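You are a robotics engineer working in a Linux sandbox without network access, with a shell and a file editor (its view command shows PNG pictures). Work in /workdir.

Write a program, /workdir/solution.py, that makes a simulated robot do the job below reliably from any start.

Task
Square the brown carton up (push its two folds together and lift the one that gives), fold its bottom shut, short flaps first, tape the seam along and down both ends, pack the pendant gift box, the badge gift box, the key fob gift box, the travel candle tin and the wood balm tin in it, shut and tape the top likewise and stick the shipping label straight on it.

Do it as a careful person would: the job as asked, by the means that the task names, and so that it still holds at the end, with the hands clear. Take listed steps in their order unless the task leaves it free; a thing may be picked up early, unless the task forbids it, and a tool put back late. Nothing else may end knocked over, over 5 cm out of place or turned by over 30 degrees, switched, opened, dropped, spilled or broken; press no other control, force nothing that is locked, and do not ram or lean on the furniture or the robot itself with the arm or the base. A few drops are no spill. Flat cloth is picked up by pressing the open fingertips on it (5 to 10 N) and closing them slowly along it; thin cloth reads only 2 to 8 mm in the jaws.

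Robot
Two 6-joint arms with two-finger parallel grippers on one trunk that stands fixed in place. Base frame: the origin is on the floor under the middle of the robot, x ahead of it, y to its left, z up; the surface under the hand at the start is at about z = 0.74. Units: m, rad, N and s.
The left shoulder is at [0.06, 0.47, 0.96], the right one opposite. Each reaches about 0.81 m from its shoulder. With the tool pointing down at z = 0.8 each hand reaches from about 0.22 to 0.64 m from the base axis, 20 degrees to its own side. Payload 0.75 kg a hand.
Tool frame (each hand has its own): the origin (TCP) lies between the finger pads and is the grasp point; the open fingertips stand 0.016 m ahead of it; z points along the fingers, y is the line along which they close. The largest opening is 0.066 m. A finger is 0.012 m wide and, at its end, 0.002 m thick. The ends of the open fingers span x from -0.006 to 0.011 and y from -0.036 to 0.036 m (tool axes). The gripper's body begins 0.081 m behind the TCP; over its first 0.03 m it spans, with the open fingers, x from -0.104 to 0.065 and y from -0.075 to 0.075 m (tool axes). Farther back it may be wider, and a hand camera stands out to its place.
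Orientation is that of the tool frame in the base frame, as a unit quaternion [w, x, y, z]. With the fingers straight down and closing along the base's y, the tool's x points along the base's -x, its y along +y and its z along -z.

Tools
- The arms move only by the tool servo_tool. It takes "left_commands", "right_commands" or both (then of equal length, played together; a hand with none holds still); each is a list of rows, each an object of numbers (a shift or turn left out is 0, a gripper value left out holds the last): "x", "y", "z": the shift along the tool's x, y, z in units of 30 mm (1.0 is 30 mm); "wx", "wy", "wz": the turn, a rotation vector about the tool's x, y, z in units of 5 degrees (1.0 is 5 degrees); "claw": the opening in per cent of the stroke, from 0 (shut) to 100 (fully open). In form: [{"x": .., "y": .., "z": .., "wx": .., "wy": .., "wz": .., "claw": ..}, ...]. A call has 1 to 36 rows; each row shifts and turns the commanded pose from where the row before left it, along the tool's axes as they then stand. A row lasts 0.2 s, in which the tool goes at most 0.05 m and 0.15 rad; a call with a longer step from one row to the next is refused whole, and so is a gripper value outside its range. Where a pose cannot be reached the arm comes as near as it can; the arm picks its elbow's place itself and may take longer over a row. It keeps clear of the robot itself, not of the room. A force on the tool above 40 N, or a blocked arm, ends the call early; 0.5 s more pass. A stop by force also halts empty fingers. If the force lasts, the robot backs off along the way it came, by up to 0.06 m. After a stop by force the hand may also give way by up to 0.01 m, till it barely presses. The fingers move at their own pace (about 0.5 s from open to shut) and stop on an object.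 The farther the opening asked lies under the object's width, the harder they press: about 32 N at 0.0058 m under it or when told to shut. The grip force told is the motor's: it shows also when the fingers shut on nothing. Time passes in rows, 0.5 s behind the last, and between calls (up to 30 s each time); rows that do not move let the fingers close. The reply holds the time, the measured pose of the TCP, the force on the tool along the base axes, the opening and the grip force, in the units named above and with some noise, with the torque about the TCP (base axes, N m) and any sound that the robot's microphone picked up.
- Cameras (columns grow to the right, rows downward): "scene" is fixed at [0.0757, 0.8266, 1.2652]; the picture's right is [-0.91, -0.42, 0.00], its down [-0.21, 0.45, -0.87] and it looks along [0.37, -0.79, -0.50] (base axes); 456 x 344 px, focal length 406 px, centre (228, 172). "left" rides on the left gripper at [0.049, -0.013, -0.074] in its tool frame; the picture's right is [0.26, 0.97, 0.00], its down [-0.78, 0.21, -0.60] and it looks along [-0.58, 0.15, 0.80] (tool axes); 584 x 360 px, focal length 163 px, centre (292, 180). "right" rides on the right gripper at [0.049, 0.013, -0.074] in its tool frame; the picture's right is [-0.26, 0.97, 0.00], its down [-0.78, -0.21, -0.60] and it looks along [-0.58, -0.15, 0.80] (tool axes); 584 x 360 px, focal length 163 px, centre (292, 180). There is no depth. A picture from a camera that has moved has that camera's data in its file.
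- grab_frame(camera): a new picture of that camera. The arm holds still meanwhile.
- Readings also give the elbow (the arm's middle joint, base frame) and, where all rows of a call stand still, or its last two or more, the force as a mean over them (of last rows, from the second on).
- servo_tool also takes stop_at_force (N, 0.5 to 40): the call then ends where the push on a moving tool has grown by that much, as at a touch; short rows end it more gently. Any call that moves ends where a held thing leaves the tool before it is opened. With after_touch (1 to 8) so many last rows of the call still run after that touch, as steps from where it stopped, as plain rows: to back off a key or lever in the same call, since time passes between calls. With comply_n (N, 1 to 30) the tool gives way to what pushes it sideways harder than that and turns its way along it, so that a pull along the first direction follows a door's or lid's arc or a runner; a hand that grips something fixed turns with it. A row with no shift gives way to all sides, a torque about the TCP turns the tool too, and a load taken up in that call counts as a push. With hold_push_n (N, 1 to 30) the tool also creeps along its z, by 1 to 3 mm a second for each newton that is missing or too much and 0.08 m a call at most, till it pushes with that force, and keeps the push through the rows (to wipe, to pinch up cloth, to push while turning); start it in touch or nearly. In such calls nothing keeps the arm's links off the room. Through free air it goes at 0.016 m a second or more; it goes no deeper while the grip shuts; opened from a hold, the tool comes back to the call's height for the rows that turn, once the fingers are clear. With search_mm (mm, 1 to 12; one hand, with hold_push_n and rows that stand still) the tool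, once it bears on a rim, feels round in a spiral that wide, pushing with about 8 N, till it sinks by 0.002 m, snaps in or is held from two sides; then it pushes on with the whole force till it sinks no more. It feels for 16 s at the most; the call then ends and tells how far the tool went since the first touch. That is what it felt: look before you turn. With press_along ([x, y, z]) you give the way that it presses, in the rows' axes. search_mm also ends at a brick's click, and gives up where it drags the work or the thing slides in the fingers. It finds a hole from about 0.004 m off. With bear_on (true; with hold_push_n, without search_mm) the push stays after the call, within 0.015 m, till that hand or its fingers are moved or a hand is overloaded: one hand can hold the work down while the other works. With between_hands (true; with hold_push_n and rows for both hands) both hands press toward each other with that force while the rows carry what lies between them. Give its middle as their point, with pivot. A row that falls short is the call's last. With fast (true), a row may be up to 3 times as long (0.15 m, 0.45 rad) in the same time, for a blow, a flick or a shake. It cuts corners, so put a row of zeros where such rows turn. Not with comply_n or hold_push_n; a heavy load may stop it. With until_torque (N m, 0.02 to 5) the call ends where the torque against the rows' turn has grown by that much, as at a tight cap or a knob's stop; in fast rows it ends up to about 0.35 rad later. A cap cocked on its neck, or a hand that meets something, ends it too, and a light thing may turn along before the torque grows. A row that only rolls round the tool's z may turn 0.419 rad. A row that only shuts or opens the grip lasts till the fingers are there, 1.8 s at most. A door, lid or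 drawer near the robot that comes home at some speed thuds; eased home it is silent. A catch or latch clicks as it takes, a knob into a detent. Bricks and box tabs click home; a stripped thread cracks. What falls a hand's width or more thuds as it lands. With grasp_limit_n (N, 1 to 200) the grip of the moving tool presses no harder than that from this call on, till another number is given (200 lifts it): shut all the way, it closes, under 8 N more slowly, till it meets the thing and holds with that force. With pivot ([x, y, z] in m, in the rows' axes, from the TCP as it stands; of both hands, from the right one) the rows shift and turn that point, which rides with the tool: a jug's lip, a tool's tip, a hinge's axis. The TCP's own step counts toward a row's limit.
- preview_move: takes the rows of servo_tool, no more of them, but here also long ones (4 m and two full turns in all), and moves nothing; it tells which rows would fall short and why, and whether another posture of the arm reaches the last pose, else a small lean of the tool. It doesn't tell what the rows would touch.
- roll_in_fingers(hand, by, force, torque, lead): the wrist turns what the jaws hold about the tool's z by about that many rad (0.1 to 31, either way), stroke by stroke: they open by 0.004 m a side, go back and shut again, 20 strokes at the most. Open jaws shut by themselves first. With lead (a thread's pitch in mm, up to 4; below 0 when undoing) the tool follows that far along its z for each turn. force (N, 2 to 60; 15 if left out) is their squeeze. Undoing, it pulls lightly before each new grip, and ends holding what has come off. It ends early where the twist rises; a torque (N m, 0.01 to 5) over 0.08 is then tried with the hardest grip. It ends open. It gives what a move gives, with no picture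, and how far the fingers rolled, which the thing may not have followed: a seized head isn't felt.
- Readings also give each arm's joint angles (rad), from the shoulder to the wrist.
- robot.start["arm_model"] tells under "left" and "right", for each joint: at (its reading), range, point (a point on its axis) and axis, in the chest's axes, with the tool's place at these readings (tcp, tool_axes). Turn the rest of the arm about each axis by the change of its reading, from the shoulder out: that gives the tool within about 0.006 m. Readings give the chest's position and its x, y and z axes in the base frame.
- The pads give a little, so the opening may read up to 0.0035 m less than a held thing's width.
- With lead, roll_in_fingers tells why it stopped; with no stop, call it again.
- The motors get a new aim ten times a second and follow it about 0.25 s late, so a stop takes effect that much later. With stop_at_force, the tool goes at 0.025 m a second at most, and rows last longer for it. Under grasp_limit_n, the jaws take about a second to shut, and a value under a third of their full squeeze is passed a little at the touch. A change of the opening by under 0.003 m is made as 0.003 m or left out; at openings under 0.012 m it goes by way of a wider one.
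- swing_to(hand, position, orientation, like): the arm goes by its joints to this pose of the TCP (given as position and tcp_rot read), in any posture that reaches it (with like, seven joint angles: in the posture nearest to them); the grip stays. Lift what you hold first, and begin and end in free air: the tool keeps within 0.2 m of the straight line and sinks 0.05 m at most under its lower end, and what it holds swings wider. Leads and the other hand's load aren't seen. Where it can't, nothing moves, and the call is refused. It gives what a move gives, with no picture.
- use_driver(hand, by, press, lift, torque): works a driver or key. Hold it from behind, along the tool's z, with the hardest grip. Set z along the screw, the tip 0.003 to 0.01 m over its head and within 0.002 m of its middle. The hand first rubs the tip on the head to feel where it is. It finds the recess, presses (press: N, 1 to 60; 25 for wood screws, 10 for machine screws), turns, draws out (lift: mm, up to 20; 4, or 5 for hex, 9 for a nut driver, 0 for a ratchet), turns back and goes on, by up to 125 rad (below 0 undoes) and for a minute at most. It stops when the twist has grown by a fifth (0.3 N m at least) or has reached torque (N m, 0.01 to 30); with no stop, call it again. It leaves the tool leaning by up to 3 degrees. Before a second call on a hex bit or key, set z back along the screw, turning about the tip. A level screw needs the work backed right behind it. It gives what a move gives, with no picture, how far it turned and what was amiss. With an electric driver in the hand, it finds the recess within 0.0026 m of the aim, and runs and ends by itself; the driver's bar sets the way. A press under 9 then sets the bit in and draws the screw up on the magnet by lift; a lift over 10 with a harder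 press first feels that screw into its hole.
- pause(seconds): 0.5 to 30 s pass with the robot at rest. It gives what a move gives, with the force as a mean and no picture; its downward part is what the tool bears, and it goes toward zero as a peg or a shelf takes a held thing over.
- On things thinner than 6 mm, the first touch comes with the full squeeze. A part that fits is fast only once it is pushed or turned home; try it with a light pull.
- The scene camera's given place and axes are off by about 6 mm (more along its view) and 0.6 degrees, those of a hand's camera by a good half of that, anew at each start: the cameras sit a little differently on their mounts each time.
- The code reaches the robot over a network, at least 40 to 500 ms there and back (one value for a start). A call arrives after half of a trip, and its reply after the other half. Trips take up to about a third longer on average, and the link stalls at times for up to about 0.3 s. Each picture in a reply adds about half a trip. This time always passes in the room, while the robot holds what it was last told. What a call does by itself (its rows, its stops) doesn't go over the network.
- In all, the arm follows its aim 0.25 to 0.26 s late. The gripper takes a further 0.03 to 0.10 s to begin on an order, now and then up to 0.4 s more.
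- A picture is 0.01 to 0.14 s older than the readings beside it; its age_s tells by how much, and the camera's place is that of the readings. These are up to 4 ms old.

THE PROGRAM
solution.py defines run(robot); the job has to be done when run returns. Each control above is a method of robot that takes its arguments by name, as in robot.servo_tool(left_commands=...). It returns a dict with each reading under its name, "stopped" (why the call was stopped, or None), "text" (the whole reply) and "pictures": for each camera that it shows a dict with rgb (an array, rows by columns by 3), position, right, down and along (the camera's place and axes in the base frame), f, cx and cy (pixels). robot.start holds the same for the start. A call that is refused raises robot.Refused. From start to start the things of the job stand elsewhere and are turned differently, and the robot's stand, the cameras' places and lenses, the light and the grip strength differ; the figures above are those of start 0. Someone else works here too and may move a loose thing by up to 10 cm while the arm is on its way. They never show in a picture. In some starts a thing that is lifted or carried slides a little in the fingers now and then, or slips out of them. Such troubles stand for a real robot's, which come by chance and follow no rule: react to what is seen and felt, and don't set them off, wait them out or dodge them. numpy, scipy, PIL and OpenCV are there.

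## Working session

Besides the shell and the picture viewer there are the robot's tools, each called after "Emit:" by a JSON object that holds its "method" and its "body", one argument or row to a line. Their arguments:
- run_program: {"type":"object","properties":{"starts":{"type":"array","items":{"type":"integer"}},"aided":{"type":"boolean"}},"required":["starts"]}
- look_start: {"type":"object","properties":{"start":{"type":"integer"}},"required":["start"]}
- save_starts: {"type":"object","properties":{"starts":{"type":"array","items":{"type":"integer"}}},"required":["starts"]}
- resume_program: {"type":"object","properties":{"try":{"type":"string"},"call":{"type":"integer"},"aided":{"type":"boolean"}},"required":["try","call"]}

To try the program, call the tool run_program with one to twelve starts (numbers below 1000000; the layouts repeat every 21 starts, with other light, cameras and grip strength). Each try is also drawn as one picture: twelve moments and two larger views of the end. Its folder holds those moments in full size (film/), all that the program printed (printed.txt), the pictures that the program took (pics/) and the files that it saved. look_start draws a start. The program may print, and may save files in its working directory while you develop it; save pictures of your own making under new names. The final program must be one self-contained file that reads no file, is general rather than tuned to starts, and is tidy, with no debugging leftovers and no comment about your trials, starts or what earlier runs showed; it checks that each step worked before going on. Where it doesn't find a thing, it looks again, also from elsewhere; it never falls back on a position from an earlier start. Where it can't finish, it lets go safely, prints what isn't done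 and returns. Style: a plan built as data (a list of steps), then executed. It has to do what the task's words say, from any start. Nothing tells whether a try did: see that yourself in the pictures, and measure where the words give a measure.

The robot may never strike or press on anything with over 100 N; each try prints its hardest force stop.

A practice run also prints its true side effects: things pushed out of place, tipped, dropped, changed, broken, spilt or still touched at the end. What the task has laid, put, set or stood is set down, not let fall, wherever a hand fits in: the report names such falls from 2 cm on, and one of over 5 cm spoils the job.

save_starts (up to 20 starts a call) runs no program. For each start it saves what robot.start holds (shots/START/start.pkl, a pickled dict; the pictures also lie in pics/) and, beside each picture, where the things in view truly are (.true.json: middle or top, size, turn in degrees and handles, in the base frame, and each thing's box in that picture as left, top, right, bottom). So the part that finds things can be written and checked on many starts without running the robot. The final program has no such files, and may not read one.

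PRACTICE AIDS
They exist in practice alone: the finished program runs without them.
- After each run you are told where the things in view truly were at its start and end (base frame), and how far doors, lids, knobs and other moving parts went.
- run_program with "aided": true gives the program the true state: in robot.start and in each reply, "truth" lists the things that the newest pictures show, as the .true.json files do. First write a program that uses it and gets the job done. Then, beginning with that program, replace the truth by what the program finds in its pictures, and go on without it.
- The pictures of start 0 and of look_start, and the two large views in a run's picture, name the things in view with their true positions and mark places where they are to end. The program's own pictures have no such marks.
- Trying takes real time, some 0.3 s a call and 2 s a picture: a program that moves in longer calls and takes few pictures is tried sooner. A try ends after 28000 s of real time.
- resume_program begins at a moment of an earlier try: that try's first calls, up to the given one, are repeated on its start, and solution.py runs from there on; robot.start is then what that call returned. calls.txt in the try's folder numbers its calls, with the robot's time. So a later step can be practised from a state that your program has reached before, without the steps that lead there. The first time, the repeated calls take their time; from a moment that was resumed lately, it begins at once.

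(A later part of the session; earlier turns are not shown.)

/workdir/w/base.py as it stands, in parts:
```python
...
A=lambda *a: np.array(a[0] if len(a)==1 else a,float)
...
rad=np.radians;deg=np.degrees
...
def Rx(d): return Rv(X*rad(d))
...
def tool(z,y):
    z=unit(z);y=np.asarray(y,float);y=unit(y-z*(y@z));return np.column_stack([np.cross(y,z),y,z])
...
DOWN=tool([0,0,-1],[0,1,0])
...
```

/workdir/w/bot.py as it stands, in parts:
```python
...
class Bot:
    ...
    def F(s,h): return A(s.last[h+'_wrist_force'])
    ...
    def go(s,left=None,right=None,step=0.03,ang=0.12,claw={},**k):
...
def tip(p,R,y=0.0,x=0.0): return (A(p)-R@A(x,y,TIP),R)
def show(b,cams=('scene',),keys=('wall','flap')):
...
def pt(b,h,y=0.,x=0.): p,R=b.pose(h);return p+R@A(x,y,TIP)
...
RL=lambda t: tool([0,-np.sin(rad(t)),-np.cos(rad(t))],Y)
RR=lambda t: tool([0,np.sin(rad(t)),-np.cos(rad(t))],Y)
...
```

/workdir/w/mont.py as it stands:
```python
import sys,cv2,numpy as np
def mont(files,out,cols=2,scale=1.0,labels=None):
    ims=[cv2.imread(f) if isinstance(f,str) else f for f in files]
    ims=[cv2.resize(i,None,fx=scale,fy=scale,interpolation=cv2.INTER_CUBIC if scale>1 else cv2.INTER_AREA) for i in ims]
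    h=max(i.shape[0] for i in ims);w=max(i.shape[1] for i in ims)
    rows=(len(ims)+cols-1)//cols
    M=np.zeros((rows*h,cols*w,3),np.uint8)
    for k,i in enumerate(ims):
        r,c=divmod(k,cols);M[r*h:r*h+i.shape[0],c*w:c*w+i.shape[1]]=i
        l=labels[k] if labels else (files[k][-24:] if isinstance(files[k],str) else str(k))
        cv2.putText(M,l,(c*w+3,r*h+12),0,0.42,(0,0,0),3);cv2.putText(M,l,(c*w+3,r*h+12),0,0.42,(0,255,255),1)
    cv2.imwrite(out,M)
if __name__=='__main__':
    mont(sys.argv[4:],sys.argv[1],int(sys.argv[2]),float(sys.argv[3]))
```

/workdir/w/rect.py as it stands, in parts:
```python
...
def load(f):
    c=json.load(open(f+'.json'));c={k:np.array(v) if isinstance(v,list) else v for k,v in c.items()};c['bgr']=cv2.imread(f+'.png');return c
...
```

```bash
cd /workdir; ls; ls w runs | head -80; cat w/base.py; cat w/bot.py; cat w/mk.sh
```

```text
pics
runs
shots
solution.py
start0
w
runs:
003_start4
004_start4
005_start4
006_start14
007_start14
008_start16
009_start16
010_start16
011_start16
012_start16
013_start16
014_start16
015_start16
016_start16
017_start16
018_start16
019_start14
020_start14
021_start14
022_start14
023_start14
024_start14
025_start14

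w:
a.png
b.png
base.py
bot.py
c.png
g.py
mk.sh
mont.py
rect.py
s1.py
stiff.py
truth.py
v.py
import numpy as np, cv2, pickle, time
from scipy.spatial.transform import Rotation as Rot
A=lambda *a: np.array(a[0] if len(a)==1 else a,float)
X,Y,Z=np.eye(3)
rad=np.radians;deg=np.degrees
def unit(v):
    v=np.asarray(v,float);return v/np.linalg.norm(v)
def q2R(q): return Rot.from_quat([q[1],q[2],q[3],q[0]]).as_matrix()
def R2q(R):
    q=Rot.from_matrix(R).as_quat();return [float(q[3]),float(q[0]),float(q[1]),float(q[2])]
def rv(R): return Rot.from_matrix(R).as_rotvec()
def Rv(v): return Rot.from_rotvec(v).as_matrix()
def Rx(d): return Rv(X*rad(d))
def Ry(d): return Rv(Y*rad(d))
def Rz(d): return Rv(Z*rad(d))
def tool(z,y):
    z=unit(z);y=np.asarray(y,float);y=unit(y-z*(y@z));return np.column_stack([np.cross(y,z),y,z])
def toolx(z,x):
    z=unit(z);x=np.asarray(x,float);x=unit(x-z*(x@z));return np.column_stack([x,np.cross(z,x),z])
DOWN=tool([0,0,-1],[0,1,0])
SH={'left':A(0.06,0.47,0.96),'right':A(0.06,-0.47,0.96)}
SG={'left':A(-1,1,1,-1,1,-1),'right':A(1,1,1,1,1,1)}
LO=A(-3.054,-1.815,0.035,-3.054,-1.833,-3.054);HI=A(3.054,1.222,3.107,3.054,2.199,3.054)
T0=np.column_stack([-Z,Y,X])
L1=np.hypot(.06,.3);A1=np.arctan2(.06,.3);L2=.3;L3=.2
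def fk(h,q,links=False):
    q=A(q)*SG[h];R=Rv(Z*q[0])@Rv(Y*q[1]);e=SH[h]+R@A(.06,0,.3)
    R=R@Rv(Y*(q[2]-np.pi/2));w=e+R@X*L2
    R=R@Rv(X*q[3])@Rv(Y*q[4])@Rv(X*q[5]);p=w+R@X*L3
    return (p,R@T0,e,w) if links else (p,R@T0)
def ik(h,p,R):
    """both wrist branches; returns list of q, and the reach"""
    w=A(p)-R[:,2]*L3-SH[h];d=np.linalg.norm(w);q1=np.arctan2(w[1],w[0])
    dd=np.clip(d,0.05,L1+L2-1e-6)
    el=np.arccos(np.clip((dd*dd-L1*L1-L2*L2)/(2*L1*L2),-1,1))
    pitch=np.arctan2(-w[2],np.hypot(w[0],w[1]))-np.arctan2(L2*np.sin(el),L1+L2*np.cos(el))
    q2=pitch+np.pi/2-A1;q3=el+A1
    M=(Rv(Z*q1)@Rv(Y*(q2+q3-np.pi/2))).T@R@T0.T
    out=[]
    for s in(1,-1):
        b=s*np.arccos(np.clip(M[0,0],-1,1));a=np.arctan2(s*M[1,0],-s*M[2,0]);c=np.arctan2(s*M[0,1],s*M[0,2])
        out.append(A(q1,q2,q3,a,b,c)*SG[h])
    return out,d
def margin(q): return float(np.min(np.minimum(q-LO,HI-q)))
def j6(q): return A([q[i] for i in(0,1,3,4,5,6)])
def jac(h,q):
    p,R=fk(h,q);J=np.zeros((6,6))
    for i in range(6):
        d=A(q).copy();d[i]+=1e-5;p2,R2=fk(h,d);J[:3,i]=(p2-p)/1e-5;J[3:,i]=rv(R2@R.T)/1e-5
    return J
HANDS=('left','right')
class Bot:
    def __init__(s,robot):
        s.r=robot;s.last=robot.start
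        s.cmd={h:s.pose(h) for h in HANDS};s.n=0
    def pose(s,h): return A(s.last[h+'_position']),q2R(s.last[h+'_tcp_rot'])
    def q(s,h): return j6(s.last[h+'_joint angles'])
    def F(s,h): return A(s.last[h+'_wrist_force'])
    def gap(s,h): return s.last[h+'_finger_gap']
    def play(s,paths,claw={},quiet=False,**k):
        """paths: hand -> list of (p,R), equal length"""
        rows={};
        for h,P in paths.items():
            p0,R0=s.cmd[h];rr=[];q=s.q(h)
            for i,(p,R) in enumerate(P):
                Q,d=ik(h,p,R);q=min(Q,key=lambda a:np.abs(a-q).sum())
                if d>0.598 or margin(q)<0.0: print('  !!',h,'row',i,'reach %.3f'%d,np.round(q,2))
                d=R0.T@(p-p0)/0.03;w=deg(rv(R0.T@R))/5
                rr.append(dict(zip(('x','y','z','wx','wy','wz'),map(float,(*d,*w)))));p0,R0=p,R
            if h in claw: rr[0]['claw']=float(claw[h])
            rows[h]=rr
        n=len(rr)
        for i in range(0,n,36):
            s.last=s.r.servo_tool(**{h+'_commands':r[i:i+36] for h,r in rows.items()},**k);s.n+=1
            if s.last['stopped']: break
        for h,P in paths.items():
            with open('log.pkl','ab') as f: pickle.dump((s.n,h,P[-1],{k:v for k,v in s.last.items() if k.startswith(h) or k=='stopped'}),f)
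            s.cmd[h]=s.pose(h) if s.last['stopped'] else P[-1]
            p,R=P[-1];q,Q=s.pose(h)
            if not quiet: print(s.n,h[0],'goal',np.round(p,3),'err',np.round((q-p)*1000,1),np.round(deg(rv(Q@R.T)),1),'F',s.F(h),'gap',s.gap(h),s.last['stopped'] or '','t',s.last['clock'])
        return s.last
    def go(s,left=None,right=None,step=0.03,ang=0.12,claw={},**k):
        G={h:([g] if isinstance(g,tuple) else g) for h,g in(('left',left),('right',right)) if g is not None}
        paths={h:[] for h in G};cur={h:s.cmd[h] for h in G}
        for j in range(len(next(iter(G.values())))):
            tg={h:(A(G[h][j][0]),cur[h][1] if G[h][j][1] is None else G[h][j][1]) for h in G}
            n=max(1,*[int(np.ceil(max(np.linalg.norm(tg[h][0]-cur[h][0])/step,np.linalg.norm(rv(cur[h][1].T@tg[h][1]))/ang)-1e-6)) for h in G])
            for h in G:
                (p0,R0),(p,R)=cur[h],tg[h];w=rv(R0.T@R)
                paths[h]+=[(p0+(p-p0)*i/n,R0@Rv(w*i/n)) for i in range(1,n+1)];cur[h]=tg[h]
        return s.play(paths,claw,**k)
    def mv(s,h,p,R=None,claw=None,**k): return s.go(**{h:(p,R)},claw={} if claw is None else {h:claw},**k)
    def grip(s,h,c,**k): return s.play({h:[s.cmd[h]]},{h:c},**k)
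    def swing(s,h,p,R,br=None):
        Q,d=ik(h,p,R);q0=s.q(h)
        Q=[q for q in Q if margin(q)>0] or Q
        q=min(Q,key=lambda a:np.abs(a-q0).sum()) if br is None else ik(h,p,R)[0][br]
        s.last=s.r.swing_to(hand=h,position=[float(v) for v in p],orientation=R2q(R),like=[float(v) for v in(q[0],q[1],0,*q[2:])]);s.n+=1
        s.cmd[h]=(A(p),R);q_,Q=s.pose(h)
        print(s.n,h[0],'swing',np.round(p,3),'reach %.3f'%d,'err',np.round((q_-p)*1000,1),np.round(deg(rv(Q@R.T)),1),np.round(q,2),s.last['stopped'] or '','t',s.last['clock'])
    def pic(s,c):
        r=s.r.grab_frame(camera=c);s.n+=1;s.truth=r.get('truth');return r['pictures'][c] if r['pictures'] else None
    def tell(s,*keys):
        for t in s.truth or []:
            if any(k in t['name'] for k in keys): print('     ',t['name'].replace('brown carton','c'),t.get('centre'),*[f'{k} {t[k]}' for k in('yaw','tilt','now') if k in t])
np.set_printoptions(suppress=True,linewidth=200)
TIP=0.016;TABLE=0.74
def tip(p,R,y=0.0,x=0.0): return (A(p)-R@A(x,y,TIP),R)
def show(b,cams=('scene',),keys=('wall','flap')):
    T={}
    for c in cams:
        b.pic(c);T.update({t['name']:t for t in b.truth or []})
    b.T=T;o=[]
    for n,t in T.items():
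        if n=='brown carton': o.insert(0,f"C {t['centre']} yaw {t['yaw']} tilt {t['tilt']}")
        elif 'now' in t: o.append(''.join(w[:2] for w in n.split()[2:4])+' %g'%t['now'])
        elif 'gun' in n and 'gun' in keys: o.append(f"gun {t['centre']} yaw {t['yaw']} tilt {t['tilt']} h {t.get('handles')}")
        elif 'tape' in n and 'gun' not in n: o.append(str(t))
    print('   >>',b.n,'; '.join(o))

def wall(b):
    T=b.T
    for n in('left','right'):
        if f'brown carton {n} wall' in T: return T[f'brown carton {n} wall']['now']
    return 180-T.get('brown carton back wall',{'now':180})['now']
def fix(b,n=2,tol=.0012,**G):
    """bring the read position onto the goal"""
    for i in range(n):
        E={h:g[0]-b.pose(h)[0] for h,g in G.items()}
        if max(np.abs(e).max() for e in E.values())<tol: break
        b.go(**{h:(b.cmd[h][0]+E[h],b.cmd[h][1]) for h in G},quiet=True)
    print('  fix',{h:np.round((b.pose(h)[0]-g[0])*1000,1) for h,g in G.items()})
def by(b,quiet=False,step=.005,**D):
    k={a:D.pop(a) for a in list(D) if a not in HANDS}
    return b.go(**{h:(b.cmd[h][0]+A(d),b.cmd[h][1]) for h,d in D.items()},step=step,quiet=quiet,**k)
KJ=A(75,250,220,75,150,13)
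def lean(h,g,f,q0,at=TIP):
    p,R=g;q=min(ik(h,p,R)[0],key=lambda a:abs(a-q0).sum());J=jac(h,q)
    d=J@((J.T@np.r_[f,np.cross(R[:,2]*at,f)])/KJ)
    return (p+d[:3],Rv(d[3:])@R)
def touch(b,h,d,force=3.0):
    by(b,**{h:d},step=.002,stop_at_force=force,quiet=True)
    p,R=b.pose(h);print('  touch',h,b.last['stopped'],np.round(p,4),b.F(h));return p,R
def flat_pose(b):
    T=b.T
    if 'brown carton' in T: t=T['brown carton'];return A(t['centre'])*A(1,1,0),Rz(t['yaw']+90)
    t=T['brown carton back wall'];a=A(t['axis']);Q=Rz(deg(np.arctan2(-a[1],-a[0])));return A(t['centre'])*A(1,1,0)+Q@A(0,.15,0),Q
def camat(h,pos,z,x):
    R=toolx(z,x);return (A(pos)-R@A(.049,.013 if h=='right' else -.013,-.074),R)
def tipat(b,h): p,R=b.pose(h);return p+R[:,2]*TIP
def plant(b,h,p,R,top=.752,low=.715,step=.006,lag=.011):
    """lower the tip until it no longer follows"""
    z=top;prev=None
    while z>low:
        b.go(**{h:tip(A(p[0],p[1],z),R)},quiet=True,step=.01);t=tipat(b,h)[2]
        if prev is not None and prev-t<step*.4 and t-z>.006: break
        prev=t;z-=step
    print('  plant',h,'%.4f'%t,'cmd %.3f'%z,b.F(h));return t
def pt(b,h,y=0.,x=0.): p,R=b.pose(h);return p+R@A(x,y,TIP)
ROLLER=A(.230,-.041,0)
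def gunR(u,w): u=unit(u);w=unit(w-u*(w@u));return np.column_stack([u,np.cross(w,u),w])
G2T=np.diag([-1.,1,-1])
def guntool(roller,G,ug=.035,wg=-.008):
    """TCP pose for the roller's middle at `roller` with gun axes G"""
    return (A(roller)+G@(A(ug,0,wg)-ROLLER),G@G2T)
def extra(b,*skip):
    known=('gift box',' tin','label feeder','carton')
    for n,t in b.T.items():
        if not any(k in n for k in known): print('      ',{k:v for k,v in t.items() if k not in('box','foot_top_z')})
def gun(b,c='right'):
    b.pic(c);t=[t for t in b.truth if 'gun' in t['name']]
    if t: t=t[0];print('   gun',b.n,t['centre'],'yaw',t['yaw'],'tilt',t['tilt'],'h',t['handles'][0],'tcp',np.round(b.pose('right')[0],3),'gap',b.gap('right'),b.last['right_grip_force'],'F',b.F('right'),b.last['right_ft_torque'],b.last['stopped'] or '');return t
def gunpose(t,hint):
    """gun axes and handle middle from the truth, given rough axes"""
    from scipy.optimize import least_squares
    c,h=A(t['centre']),A(t['handles'][0])
    def res(w):
        G=Rv(w)@hint
        return np.r_[(G@A(.0938,.0169,0)-(c-h))*1000,deg(np.arccos(np.clip(G[2,2],-1,1)))-t['tilt'],w*2]
    G=Rv(least_squares(res,np.zeros(3)).x)@hint
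    return h,G
def lookat(h,cam,target,x):
    """tool pose whose camera stands at cam and has target in its free view"""
    R=toolx(A(target)-A(cam),x);return (A(cam)-R@A(.049,.013 if h=='right' else -.013,-.074),R)
def gunG(d,t):
    u=-Z*np.cos(rad(t))-d*np.sin(rad(t));v=-d*np.cos(rad(t))+Z*np.sin(rad(t));return np.column_stack([u,v,np.cross(u,v)])
class Held:
    """the gun's pose in the right tool frame"""
    def __init__(s,b,hint):
        s.b=b;s.Gt=hint;s.update()
    def update(s,c='right',keep=False):
        b=s.b;b.pic(c);T=[t for t in b.truth if 'gun' in t['name']]
        if not T: print('   no gun seen');return
        p,R=b.pose('right');h,G=gunpose(T[0],R@s.Gt);r=h+G@ROLLER
        Gt=R.T@G;rt=R.T@(r-p)
        print('   G',b.n,'roller',np.round(r,3),'u',np.round(G[:,0],2),'w',np.round(G[:,2],2),'in hand',np.round(rt*1000),'gap',b.gap('right'),'F',b.F('right'),b.last['right_ft_torque'],b.last['stopped'] or '')
        if not keep: s.Gt,s.rt=Gt,rt
        s.r=r
    def at(s,r,G): R=G@s.Gt.T;return (A(r)-R@s.rt,R)
def pickgun(b,ug=.045):
    G=Rz(5);H=A(.357,-.308,.769);R=G@G2T;p=H+G@A(ug,0,-.008)
    b.go(right=(p+Z*.1,R),claw={'right':70},quiet=True)
    b.go(right=(p+Z*.03,R),quiet=True);fix(b,right=(p+Z*.03,R))
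    by(b,right=[0,0,-.03],quiet=True)
    b.grip('right',0,quiet=True)
    c=b.cmd['right'][0];N=H+G@A(.24,0,-.029);arm=c-N
    b.go(right=[(N+Rv(G[:,1]*rad(x))@arm+Z*.008,R) for x in np.arange(3,40,3)],quiet=True)
    by(b,right=[0,0,.08],step=.015,quiet=True)
    return Held(b,G2T@Ry(30))
RL=lambda t: tool([0,-np.sin(rad(t)),-np.cos(rad(t))],Y)
RR=lambda t: tool([0,np.sin(rad(t)),-np.cos(rad(t))],Y)
def opening(b,C=A(.425,.105,0),Q=np.eye(3),top=66):
    L=lambda y,z,t=32: tip(C+Q@A(0,.11+y,z),Q@RL(t))
    R=lambda y,z,t=20: tip(C+Q@A(0,-.26+y,z),Q@RR(t),y=-0.033)
    tl=lambda: pt(b,'left');tr=lambda: pt(b,'right',-.033)
    b.go(left=L(.012,.86),right=R(-.015,.86),claw={'left':0},quiet=True)
    b.go(left=L(.012,.76),right=R(-.015,.76),quiet=True)
    b.go(left=L(.012,.724),right=R(-.015,.728),quiet=True,step=.005)
    zl,zr=tl()[2],tr()[2];print(zl,zr,b.F('left'),b.F('right'))
    b.go(left=L(.012,zl-.005),right=R(-.015,.77),quiet=True)
    b.go(right=R(-.01,zr+.009),quiet=True)
    fix(b,right=R(-.008,zr+.009),n=3,tol=.0005)
    by(b,right=Q@A(0,.024,0),quiet=True)
    c=dict(b.cmd)
    arc=lambda th: A(0,.15*(1-np.cos(rad(th))),.15*(np.sin(rad(th))-np.sin(rad(2))))
    def to(S,up=.014):
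        P=[]
        for th,F in S:
            d=arc(th);u=Q@unit(A(0,.37,0)-d);g=(c['right'][0]+Q@d+Z*(up if th>2 else 0),c['right'][1])
            P.append((lean('left',c['left'],-u*F*.6*A(1,1,0),b.q('left')),lean('right',g,u*F,b.q('right'))))
        b.go(left=[p[0] for p in P],right=[p[1] for p in P],step=.008,quiet=True)
        print(th,F,'R',np.round((tr()-C-Q@(A(0,-.26,zr)+arc(th)))*1000),b.F('right'),'L',np.round((tl()-C-Q@A(0,.11,zl))*1000),b.F('left'),b.last['stopped'])
        show(b,('scene',),())
    to([(2,8),(7,10),(7,22)])
    to([(12,16),(20,8),(30,4)])
    to([(t,2) for t in range(36,top+1,6)])
    to([(t,-1) for t in range(top,top-29,-7)],0)
    return zl,zr
def probe(b,h,*G):
    p0,R0=b.cmd[h];rr=[]
    for p,R in G:
        d=R0.T@(p-p0)/0.03;w=deg(rv(R0.T@R))/5;rr.append(dict(zip(('x','y','z','wx','wy','wz'),map(float,(*d,*w)))));p0,R0=p,R
    r=b.r.preview_move(**{h+'_commands':rr});print('PREVIEW',np.round(p,2),r['text'][:420])
#!/bin/bash
cd /workdir; cat w/base.py w/bot.py - > solution.py
```

View /workdir/start0/pics/000_scene.png

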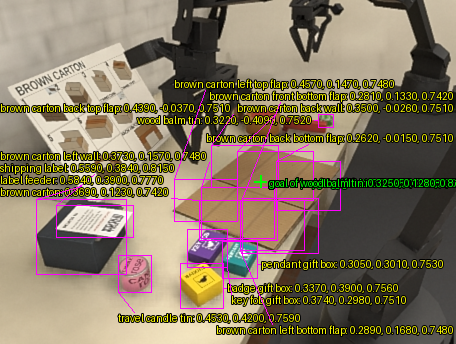

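```bash
cd /workdir; python3 - <<'E'
import json,glob
for f in sorted(glob.glob('shots/14/**/*.true.json',recursive=True))[:3]:
    d=json.load(open(f));print(f)
    T=d if isinstance(d,list) else d['things']
    if not isinstance(d,list): print({k:v for k,v in d.items() if k!='things'})
    for t in T: print('  ',{k:v for k,v in t.items() if k not in('box',)})
E
ls shots/14 shots/14/*; ls pics | head; cat solution.py | sed -n '/^def run/,$p'
```

```text
shots/14/pics/000_left.true.json
{'time_s': 0.0}
   {'name': 'brown carton', 'centre': [0.425, 0.105, 0.742], 'size': [0.22, 0.101, 0.004], 'yaw': -90.0, 'tilt': 0, 'foot_top_z': [0.74, 0.743]}
   {'name': 'pendant gift box', 'centre': [0.31, 0.295, 0.753], 'size': [0.06, 0.045, 0.026], 'yaw': -86.0, 'tilt': 0, 'foot_top_z': [0.74, 0.766]}
   {'name': 'brown carton inside', 'top': [0.38, 0.105, 0.818], 'size': [0.208, 0.138], 'yaw': -90.0}
   {'name': 'badge gift box', 'centre': [0.315, 0.39, 0.756], 'size': [0.052, 0.052, 0.032], 'yaw': -96.0, 'tilt': 0, 'foot_top_z': [0.74, 0.772]}
   {'name': 'key fob gift box', 'centre': [0.395, 0.3, 0.751], 'size': [0.075, 0.046, 0.022], 'yaw': -93.0, 'tilt': 0, 'foot_top_z': [0.74, 0.762]}
   {'name': 'travel candle tin', 'centre': [0.405, 0.4, 0.759], 'size': [0.052, 0.049, 0.038], 'yaw': -90.0, 'tilt': 0, 'foot_top_z': [0.74, 0.778]}
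   {'name': 'wood balm tin', 'centre': [0.435, -0.39, 0.752], 'size': [0.046, 0.044, 0.024], 'yaw': -90.0, 'tilt': 0, 'foot_top_z': [0.74, 0.764]}
   {'name': 'shipping label', 'centre': [0.54, 0.34, 0.815], 'size': [0.076, 0.114, 0.0], 'yaw': -90.0, 'tilt': 0, 'foot_top_z': [0.814, 0.816]}
   {'name': 'brown carton back bottom flap', 'centre': [0.336, -0.045, 0.751], 'handles': [[0.306, -0.081, 0.751]], 'moves': 'turns', 'axis': [0.0, -1.0, 0.0], 'pivot': [0.374, -0.045, 0.751], 'now': 0.0, 'shut_open': [90.0, 0.0]}
   {'name': 'brown carton right bottom flap', 'centre': [0.34, -0.08, 0.744], 'handles': [[0.31, -0.056, 0.744]], 'moves': 'turns', 'axis': [0.0, 1.0, -0.03], 'pivot': [0.378, -0.08, 0.744], 'now': -0.0, 'shut_open': [90.0, 0.0]}
   {'name': 'brown carton front bottom flap', 'centre': [0.336, 0.105, 0.742], 'handles': [[0.306, 0.141, 0.742]], 'moves': 'turns', 'axis': [0.0, 1.0, 0.0], 'pivot': [0.374, 0.105, 0.742], 'now': 0.0, 'shut_open': [90.0, 0.0]}
   {'name': 'brown carton back wall', 'centre': [0.425, -0.045, 0.751], 'moves': 'turns', 'axis': [-1.0, 0.0, 0.0], 'pivot': [0.425, -0.155, 0.749], 'now': 178.0, 'shut_open': [90.0, 0.0]}
   {'name': 'brown carton left bottom flap', 'centre': [0.34, 0.14, 0.748], 'handles': [[0.31, 0.116, 0.749]], 'moves': 'turns', 'axis': [0.0, -1.0, 0.03], 'pivot': [0.378, 0.14, 0.748], 'now': 0.0, 'shut_open': [90.0, 0.0]}
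   {'name': 'brown carton left wall', 'centre': [0.425, 0.14, 0.748], 'moves': 'turns', 'axis': [-1.0, 0.0, 0.0], 'pivot': [0.425, 0.065, 0.749], 'now': 2.0, 'shut_open': [90.0, 0.0]}
   {'name': 'brown carton back top flap', 'centre': [0.514, -0.045, 0.751], 'handles': [[0.544, -0.045, 0.751]], 'moves': 'turns', 'axis': [0.0, 1.0, 0.0], 'pivot': [0.476, -0.045, 0.751], 'now': 0.0, 'shut_open': [90.0, 0.0]}
   {'name': 'label feeder', 'centre': [0.566, 0.34, 0.777], 'size': [0.12, 0.118, 0.075], 'yaw': -90.0, 'tilt': 0, 'foot_top_z': [0.74, 0.815]}
shots/14/pics/000_right.true.json
{'time_s': 0.0}
   {'name': 'brown carton', 'centre': [0.425, 0.105, 0.742], 'size': [0.22, 0.101, 0.004], 'yaw': -90.0, 'tilt': 0, 'foot_top_z': [0.74, 0.743]}
   {'name': 'pendant gift box', 'centre': [0.31, 0.295, 0.753], 'size': [0.06, 0.045, 0.026], 'yaw': -86.0, 'tilt': 0, 'foot_top_z': [0.74, 0.766]}
   {'name': 'brown carton inside', 'top': [0.38, 0.105, 0.818], 'size': [0.208, 0.138], 'yaw': -90.0}
   {'name': 'badge gift box', 'centre': [0.315, 0.39, 0.756], 'size': [0.052, 0.052, 0.032], 'yaw': -96.0, 'tilt': 0, 'foot_top_z': [0.74, 0.772]}
   {'name': 'key fob gift box', 'centre': [0.395, 0.3, 0.751], 'size': [0.075, 0.046, 0.022], 'yaw': -93.0, 'tilt': 0, 'foot_top_z': [0.74, 0.762]}
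   {'name': 'travel candle tin', 'centre': [0.405, 0.4, 0.759], 'size': [0.052, 0.049, 0.038], 'yaw': -90.0, 'tilt': 0, 'foot_top_z': [0.74, 0.778]}
   {'name': 'wood balm tin', 'centre': [0.435, -0.39, 0.752], 'size': [0.046, 0.044, 0.024], 'yaw': -90.0, 'tilt': 0, 'foot_top_z': [0.74, 0.764]}
   {'name': 'shipping label', 'centre': [0.54, 0.34, 0.815], 'size': [0.076, 0.114, 0.0], 'yaw': -90.0, 'tilt': 0, 'foot_top_z': [0.814, 0.816]}
   {'name': 'brown carton back bottom flap', 'centre': [0.336, -0.045, 0.751], 'handles': [[0.306, -0.081, 0.751]], 'moves': 'turns', 'axis': [0.0, -1.0, 0.0], 'pivot': [0.374, -0.045, 0.751], 'now': 0.0, 'shut_open': [90.0, 0.0]}
   {'name': 'brown carton right bottom flap', 'centre': [0.34, -0.08, 0.744], 'handles': [[0.31, -0.056, 0.744]], 'moves': 'turns', 'axis': [0.0, 1.0, -0.03], 'pivot': [0.378, -0.08, 0.744], 'now': -0.0, 'shut_open': [90.0, 0.0]}
   {'name': 'brown carton front bottom flap', 'centre': [0.336, 0.105, 0.742], 'handles': [[0.306, 0.141, 0.742]], 'moves': 'turns', 'axis': [0.0, 1.0, 0.0], 'pivot': [0.374, 0.105, 0.742], 'now': 0.0, 'shut_open': [90.0, 0.0]}
   {'name': 'brown carton back wall', 'centre': [0.425, -0.045, 0.751], 'moves': 'turns', 'axis': [-1.0, 0.0, 0.0], 'pivot': [0.425, -0.155, 0.749], 'now': 178.0, 'shut_open': [90.0, 0.0]}
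   {'name': 'brown carton left bottom flap', 'centre': [0.34, 0.14, 0.748], 'handles': [[0.31, 0.116, 0.749]], 'moves': 'turns', 'axis': [0.0, -1.0, 0.03], 'pivot': [0.378, 0.14, 0.748], 'now': 0.0, 'shut_open': [90.0, 0.0]}
   {'name': 'brown carton left wall', 'centre': [0.425, 0.14, 0.748], 'moves': 'turns', 'axis': [-1.0, 0.0, 0.0], 'pivot': [0.425, 0.065, 0.749], 'now': 2.0, 'shut_open': [90.0, 0.0]}
   {'name': 'brown carton back top flap', 'centre': [0.514, -0.045, 0.751], 'handles': [[0.544, -0.045, 0.751]], 'moves': 'turns', 'axis': [0.0, 1.0, 0.0], 'pivot': [0.476, -0.045, 0.751], 'now': 0.0, 'shut_open': [90.0, 0.0]}
   {'name': 'label feeder', 'centre': [0.566, 0.34, 0.777], 'size': [0.12, 0.118, 0.075], 'yaw': -90.0, 'tilt': 0, 'foot_top_z': [0.74, 0.815]}
shots/14/pics/000_scene.true.json
{'time_s': 0.0}
   {'name': 'brown carton', 'centre': [0.425, 0.105, 0.742], 'size': [0.22, 0.101, 0.004], 'yaw': -90.0, 'tilt': 0, 'foot_top_z': [0.74, 0.743]}
   {'name': 'pendant gift box', 'centre': [0.31, 0.295, 0.753], 'size': [0.06, 0.045, 0.026], 'yaw': -86.0, 'tilt': 0, 'foot_top_z': [0.74, 0.766]}
   {'name': 'brown carton inside', 'top': [0.38, 0.105, 0.818], 'size': [0.208, 0.138], 'yaw': -90.0}
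   {'name': 'badge gift box', 'centre': [0.315, 0.39, 0.756], 'size': [0.052, 0.052, 0.032], 'yaw': -96.0, 'tilt': 0, 'foot_top_z': [0.74, 0.772]}
   {'name': 'key fob gift box', 'centre': [0.395, 0.3, 0.751], 'size': [0.075, 0.046, 0.022], 'yaw': -93.0, 'tilt': 0, 'foot_top_z': [0.74, 0.762]}
   {'name': 'travel candle tin', 'centre': [0.405, 0.4, 0.759], 'size': [0.052, 0.049, 0.038], 'yaw': -90.0, 'tilt': 0, 'foot_top_z': [0.74, 0.778]}
   {'name': 'wood balm tin', 'centre': [0.435, -0.39, 0.752], 'size': [0.046, 0.044, 0.024], 'yaw': -90.0, 'tilt': 0, 'foot_top_z': [0.74, 0.764]}
   {'name': 'shipping label', 'centre': [0.54, 0.34, 0.815], 'size': [0.076, 0.114, 0.0], 'yaw': -90.0, 'tilt': 0, 'foot_top_z': [0.814, 0.816]}
   {'name': 'brown carton back bottom flap', 'centre': [0.336, -0.045, 0.751], 'handles': [[0.306, -0.081, 0.751]], 'moves': 'turns', 'axis': [0.0, -1.0, 0.0], 'pivot': [0.374, -0.045, 0.751], 'now': 0.0, 'shut_open': [90.0, 0.0]}
   {'name': 'brown carton right bottom flap', 'centre': [0.34, -0.08, 0.744], 'handles': [[0.31, -0.056, 0.744]], 'moves': 'turns', 'axis': [0.0, 1.0, -0.03], 'pivot': [0.378, -0.08, 0.744], 'now': -0.0, 'shut_open': [90.0, 0.0]}
   {'name': 'brown carton front bottom flap', 'centre': [0.336, 0.105, 0.742], 'handles': [[0.306, 0.141, 0.742]], 'moves': 'turns', 'axis': [0.0, 1.0, 0.0], 'pivot': [0.374, 0.105, 0.742], 'now': 0.0, 'shut_open': [90.0, 0.0]}
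   {'name': 'brown carton back wall', 'centre': [0.425, -0.045, 0.751], 'moves': 'turns', 'axis': [-1.0, 0.0, 0.0], 'pivot': [0.425, -0.155, 0.749], 'now': 178.0, 'shut_open': [90.0, 0.0]}
   {'name': 'brown carton left bottom flap', 'centre': [0.34, 0.14, 0.748], 'handles': [[0.31, 0.116, 0.749]], 'moves': 'turns', 'axis': [0.0, -1.0, 0.03], 'pivot': [0.378, 0.14, 0.748], 'now': 0.0, 'shut_open': [90.0, 0.0]}
   {'name': 'brown carton left wall', 'centre': [0.425, 0.14, 0.748], 'moves': 'turns', 'axis': [-1.0, 0.0, 0.0], 'pivot': [0.425, 0.065, 0.749], 'now': 2.0, 'shut_open': [90.0, 0.0]}
   {'name': 'brown carton back top flap', 'centre': [0.514, -0.045, 0.751], 'handles': [[0.544, -0.045, 0.751]], 'moves': 'turns', 'axis': [0.0, 1.0, 0.0], 'pivot': [0.476, -0.045, 0.751], 'now': 0.0, 'shut_open': [90.0, 0.0]}
   {'name': 'label feeder', 'centre': [0.566, 0.34, 0.777], 'size': [0.12, 0.118, 0.075], 'yaw': -90.0, 'tilt': 0, 'foot_top_z': [0.74, 0.815]}
shots/14/start.pkl

shots/14:
pics
start.pkl

shots/14/pics:
000_left.json
000_left.png
000_left.true.json
000_right.json
000_right.png
000_right.true.json
000_scene.json
000_scene.png
000_scene.true.json
def run(robot):
    b=Bot(robot);c=dict(b.cmd)
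    out=[]
    def cyc(tag):
        P=[(c['right'][0]+A(0,-.15*(np.cos(rad(t))-.5),.15*(np.sin(rad(t))-.866)),c['right'][1]) for t in range(60,14,-5)]
        show(b,('scene',),());b.go(right=P,quiet=True);show(b,('scene',),());print(tag)
        b.go(right=P[::-1],quiet=True)
    robot.pause(seconds=30);cyc('30 s')
    cyc('again')
    by(b,left=[0,.02,.15],right=[0,-.12,0],step=.02,quiet=True)
    for x in(.34,.30):
        for y in(.12,-.05):
            for R in(toolx([.7,0,-.7],-Z),toolx([.7,0,-.7],Z),toolx([.5,-.5,-.7],-Z)): probe(b,'left',tip(A(x+.1,y,.86),R),tip(A(x,y,.745),R))
```

```bash
cd /workdir; cat w/v.py; ls runs/00[3-6]*/pics | head -60
```

```text
import sys,glob,cv2,os
sys.path.insert(0,'/workdir/w')
from mont import mont
# usage: v.py run cols scale [filter numbers...]
run=sorted(glob.glob('/workdir/runs/*'))[-1] if sys.argv[1]=='-' else glob.glob(f'/workdir/runs/{int(sys.argv[1]):03d}_*')[0]
fs=[f for f in sorted(glob.glob(run+'/pics/*.png'),key=lambda f:int(os.path.basename(f).split('_')[0])) if not os.path.basename(f).startswith('000')]
sel=sys.argv[4:]
if sel and sel[0] in('left','right','scene'): fs=[f for f in fs if sel[0] in f];sel=sel[1:]
if sel and ':' in sel[0]: fs=eval('fs['+sel[0]+']')
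elif sel: fs=[f for f in fs if str(int(os.path.basename(f).split('_')[0])) in sel]
ims=[cv2.imread(f) for f in fs];ims=[i if 'scene' in f else i[::-1,::-1].copy() for i,f in zip(ims,fs)]
mont(ims,'/workdir/w/a.png',int(sys.argv[2]),float(sys.argv[3]),[os.path.basename(f) for f in fs]);print(run,[os.path.basename(f)[:-4] for f in fs])
runs/003_start4/pics:
000_left.json
000_left.png
000_right.json
000_right.png
000_scene.json
000_scene.png
006_right.json
006_right.png
009_right.json
009_right.png
011_right.json
011_right.png
013_right.json
013_right.png
016_right.json
016_right.png
018_right.json
018_right.png
021_right.json
021_right.png
022_scene.json
022_scene.png

runs/004_start4/pics:
000_left.json
000_left.png
000_right.json
000_right.png
000_scene.json
000_scene.png
002_right.json
002_right.png
004_right.json
004_right.png
007_right.json
007_right.png
009_right.json
009_right.png

runs/005_start4/pics:
000_left.json
000_left.png
000_right.json
000_right.png
000_scene.json
000_scene.png
003_right.json
003_right.png
006_right.json
006_right.png
010_right.json
010_right.png
015_right.json
015_right.png
020_right.json
020_right.png
026_left.json
026_left.png
028_left.json
```

View /workdir/shots/14/pics/000_scene.png

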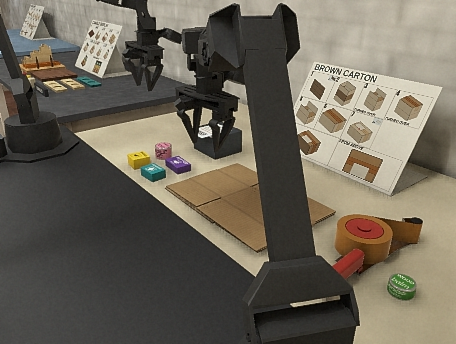

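```bash
cd /workdir; sed -i 's/^RL=lambda.*/RL=lambda t: Rx(-t)@DOWN/; s/^RR=lambda.*/RR=lambda t: Rx(t)@DOWN/' w/bot.py
python3 - <<'E'
exec(open('/workdir/w/base.py').read())
print(np.round(Rx(-30)@DOWN,2),np.round(tool([0,-.5,-.866],Y),2))
E
w/mk.sh <<'E'
def run(robot):
    b=Bot(robot);show(b,('scene',),())
    tl=lambda: pt(b,'left');tr=lambda: pt(b,'right',-.033)
    l0,r0=tl(),tr();print(l0,r0)
    x=.425;zl=l0[2];th0=61
    w=lambda th,s: A(0,-s*np.cos(rad(th)),s*np.sin(rad(th)))
    off=r0-(l0+A(0,-.22,0)+w(th0,.145));print(off)
    def st(th,sh,s,tL,tR,dz=0,sq=.006):
        a=l0+A(0,-sh,0)
        return tip(a+w(th,s)+A(0,-sq,dz),RL(tL)),tip(a+A(0,-.22+sq,0)+w(th,.145)+off,RR(tR),y=-.033)
    def to(*S):
        P=[st(*s) for s in S]
        b.go(left=[p[0] for p in P],right=[p[1] for p in P],step=.008,ang=.05,quiet=True)
        print(S[-1],'L',np.round(tl(),3),b.F('left'),'R',np.round(tr(),3),b.F('right'),'d %.3f'%np.linalg.norm(tl()-tr()),b.last['stopped']);show(b,('scene',),())
    to((64,.05,0,32,22,-.004),(68,.1,0,36,25,-.004))
    to((76,.1,0,44,30,-.004),(86,.1,0,46,35,-.004))
    to((88,.1,.02,55,40),(92,.1,.05,70,45))
    to((100,.1,.055,75,50),(108,.1,.06,80,55))
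    to((116,.1,.065,85,60),(124,.1,.07,90,60))
    to((110,.1,.07,85,60,0,0),(95,.1,.07,80,60,0,-.005),(80,.1,.07,80,60,0,-.03))
E
```

```text
[[-1.    0.    0.  ]
 [ 0.    0.87 -0.5 ]
 [ 0.   -0.5  -0.87]] [[-1.    0.    0.  ]
 [ 0.    0.87 -0.5 ]
 [-0.   -0.5  -0.87]]
```

Emit:
{"method": "resume_program", "body": {
  "try": "024_start14",
  "call": 14,
  "aided": true
}}

```text
start 14: the program ran to its end; ended at 48 s after 13 calls; force stops 0; side effects: none; picture: runs/026_start14/film.png
truly, at the start (base frame, m): brown carton middle [0.425, 0.105, 0.742], turned -90.0 degrees; pendant gift box middle [0.31, 0.295, 0.753], turned -86.0 degrees; brown carton inside top [0.38, 0.105, 0.818], turned -90.0 degrees; badge gift box middle [0.315, 0.39, 0.756], turned -96.0 degrees; key fob gift box middle [0.395, 0.3, 0.751], turned -93.0 degrees; travel candle tin middle [0.405, 0.4, 0.759], turned -90.0 degrees; wood balm tin middle [0.435, -0.39, 0.752], turned -90.0 degrees; shipping label middle [0.54, 0.34, 0.815], turned -90.0 degrees; brown carton back bottom flap middle [0.336, -0.045, 0.751], turned to 0.0 degrees (shut 90.0, open 0.0); brown carton right bottom flap middle [0.34, -0.08, 0.744], turned to -0.0 degrees (shut 90.0, open 0.0); brown carton front bottom flap middle [0.336, 0.105, 0.742], turned to 0.0 degrees (shut 90.0, open 0.0); brown carton back wall middle [0.425, -0.045, 0.751], turned to 178.0 degrees (shut 90.0, open 0.0); brown carton left bottom flap middle [0.34, 0.14, 0.748], turned to 0.0 degrees (shut 90.0, open 0.0); brown carton left wall middle [0.425, 0.14, 0.748], turned to 2.0 degrees (shut 90.0, open 0.0); brown carton back top flap middle [0.514, -0.045, 0.751], turned to 0.0 degrees (shut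 90.0, open 0.0); label feeder middle [0.566, 0.34, 0.777], turned -90.0 degrees
truly, at the end (base frame, m): brown carton middle [0.413, 0.009, 0.742], turned -92.0 degrees; pendant gift box middle [0.31, 0.295, 0.753], turned -86.0 degrees; brown carton inside top [0.368, 0.01, 0.818], turned -92.0 degrees; badge gift box middle [0.315, 0.39, 0.756], turned -96.0 degrees; key fob gift box middle [0.395, 0.301, 0.751], turned -93.0 degrees; travel candle tin middle [0.405, 0.4, 0.759], turned -90.0 degrees; wood balm tin middle [0.435, -0.39, 0.752], turned -90.0 degrees; brown carton left wall middle [0.416, 0.115, 0.819], turned to 85.8 degrees (shut 90.0, open 0.0); brown carton left top flap middle [0.501, 0.113, 0.819], turned to -0.0 degrees (shut 90.0, open 0.0); brown carton left bottom flap middle [0.331, 0.118, 0.819], turned to -0.0 degrees (shut 90.0, open 0.0); brown carton right wall middle [0.409, -0.108, 0.818], turned to 85.8 degrees (shut 90.0, open 0.0); brown carton back wall middle [0.413, -0.002, 0.895], turned to 94.2 degrees (shut 90.0, open 0.0); brown carton right top flap middle [0.494, -0.111, 0.818], turned to -0.0 degrees (shut 90.0, open 0.0); brown carton back top flap middle [0.501, -0.005, 0.895], turned to 0.0 degrees (shut 90.0, open 0.0); brown carton right bottom flap middle [0.324, -0.106, 0.818], turned to -0.0 degrees (shut 90.0, open 0.0); brown carton back bottom flap middle [0.324, 0.001, 0.895], turned to 0.0 degrees (shut 90.0, open 0.0)
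truly, parts that move: brown carton back bottom flap turns from 90 (shut) to 0 (open) degrees: 0 at the start, 0 to 0 on the way, 0 at the end; brown carton right bottom flap turns from 90 (shut) to 0 (open) degrees: -0 at the start, -0 to -0 on the way, -0 at the end; brown carton front bottom flap turns from 90 (shut) to 0 (open) degrees: 0 at the start, 0 to 0 on the way, 0 at the end; brown carton back wall turns from 90 (shut) to 0 (open) degrees: 178 at the start, 45 to 178 on the way, 94.2 at the end; brown carton left bottom flap turns from 90 (shut) to 0 (open) degrees: 0 at the start, 0 to 0 on the way, -0 at the end; brown carton left wall turns from 90 (shut) to 0 (open) degrees: 2 at the start, 2 to 135 on the way, 85.8 at the end; brown carton back top flap turns from 90 (shut) to 0 (open) degrees: 0 at the start, 0 to 0 on the way, 0 at the end; brown carton right wall turns from 90 (shut) to 0 (open) degrees: 60.3 at the start, 60.3 to 135 on the way, 85.8 at the end
   >> 1 C [0.426, 0.119, 0.75] yaw -88.0 tilt 4; lewa 60.6; bawa 119.4; riwa 60.6; leto -0; lebo -0; babo -0; ribo -0; bato -0
[0.42975419 0.23413941 0.7475467 ] [ 0.42917397 -0.05747986  0.89554578]
[-0.00058021 -0.00132187  0.02117922]
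(68, 0.1, 0, 36, 25, -0.004) L [0.43  0.127 0.75 ] [-5.2  6.9  4.9] R [ 0.426 -0.13   0.894] [ 7.4  4.1 -0.6] d 0.295 None
   >> 3 C [0.425, 0.012, 0.743] yaw -89.0 tilt 1; lewa 77.8; bawa 102.2; leto -0; riwa 77.8; lebo -0; babo 0; bato 0; ribo -0
(86, 0.1, 0, 46, 35, -0.004) L [0.431 0.12  0.752] [2.  0.6 1.2] R [ 0.426 -0.093  0.909] [-4.3 -5.8 -0.4] d 0.264 None
   >> 5 C [0.426, 0.001, 0.749] yaw -89.0 tilt 4; lewa 93.1; leto -0; bawa 86.9; lebo -0; riwa 93.1; babo 0; bato 0; ribo -0
(92, 0.1, 0.05, 70, 45) L [0.428 0.121 0.805] [1.5 1.3 0.4] R [ 0.426 -0.071  0.911] [3.9 2.2 1. ] d 0.219 None
   >> 7 C [0.435, -0.009, 0.766] yaw -86.0 tilt 7; lewa 110.7; leto -0; lebo -0; bawa 69.3; riwa 110.7; bato 0; rito -0; babo 0
(108, 0.1, 0.06, 80, 55) L [0.427 0.136 0.812] [0.8 0.4 0. ] R [ 0.428 -0.034  0.91 ] [-0.9 -2.4  1.9] d 0.196 None
   >> 9 C [0.435, 0.0, 0.776] yaw -86.0 tilt 11; lewa 123; leto -0; lebo -0; bawa 57; riwa 123; bato 0; rito -0; babo 0
(124, 0.1, 0.07, 90, 60) L [0.417 0.144 0.822] [-6.6  0.4 15.5] R [ 0.444 -0.013  0.89 ] [ -5.1 -13.7   4.4] d 0.174 None
   >> 11 C [0.435, 0.008, 0.776] yaw -80.0 tilt 10; lewa 135; leto -0; lebo -0; bawa 45; riwa 135; bato 0; rito -0; babo 0
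(80, 0.1, 0.07, 80, 60, 0, -0.03) L [0.423 0.14  0.814] [ 6.  -2.2 -5.1] R [ 0.425 -0.131  0.904] [ 7.5  2.4 -3. ] d 0.286 None
   >> 13 C [0.413, 0.009, 0.742] yaw -92.0 tilt 0; lewa 85.8; leto -0; lebo -0; riwa 85.8; bawa 94.2; rito -0; bato 0; ribo -0
```

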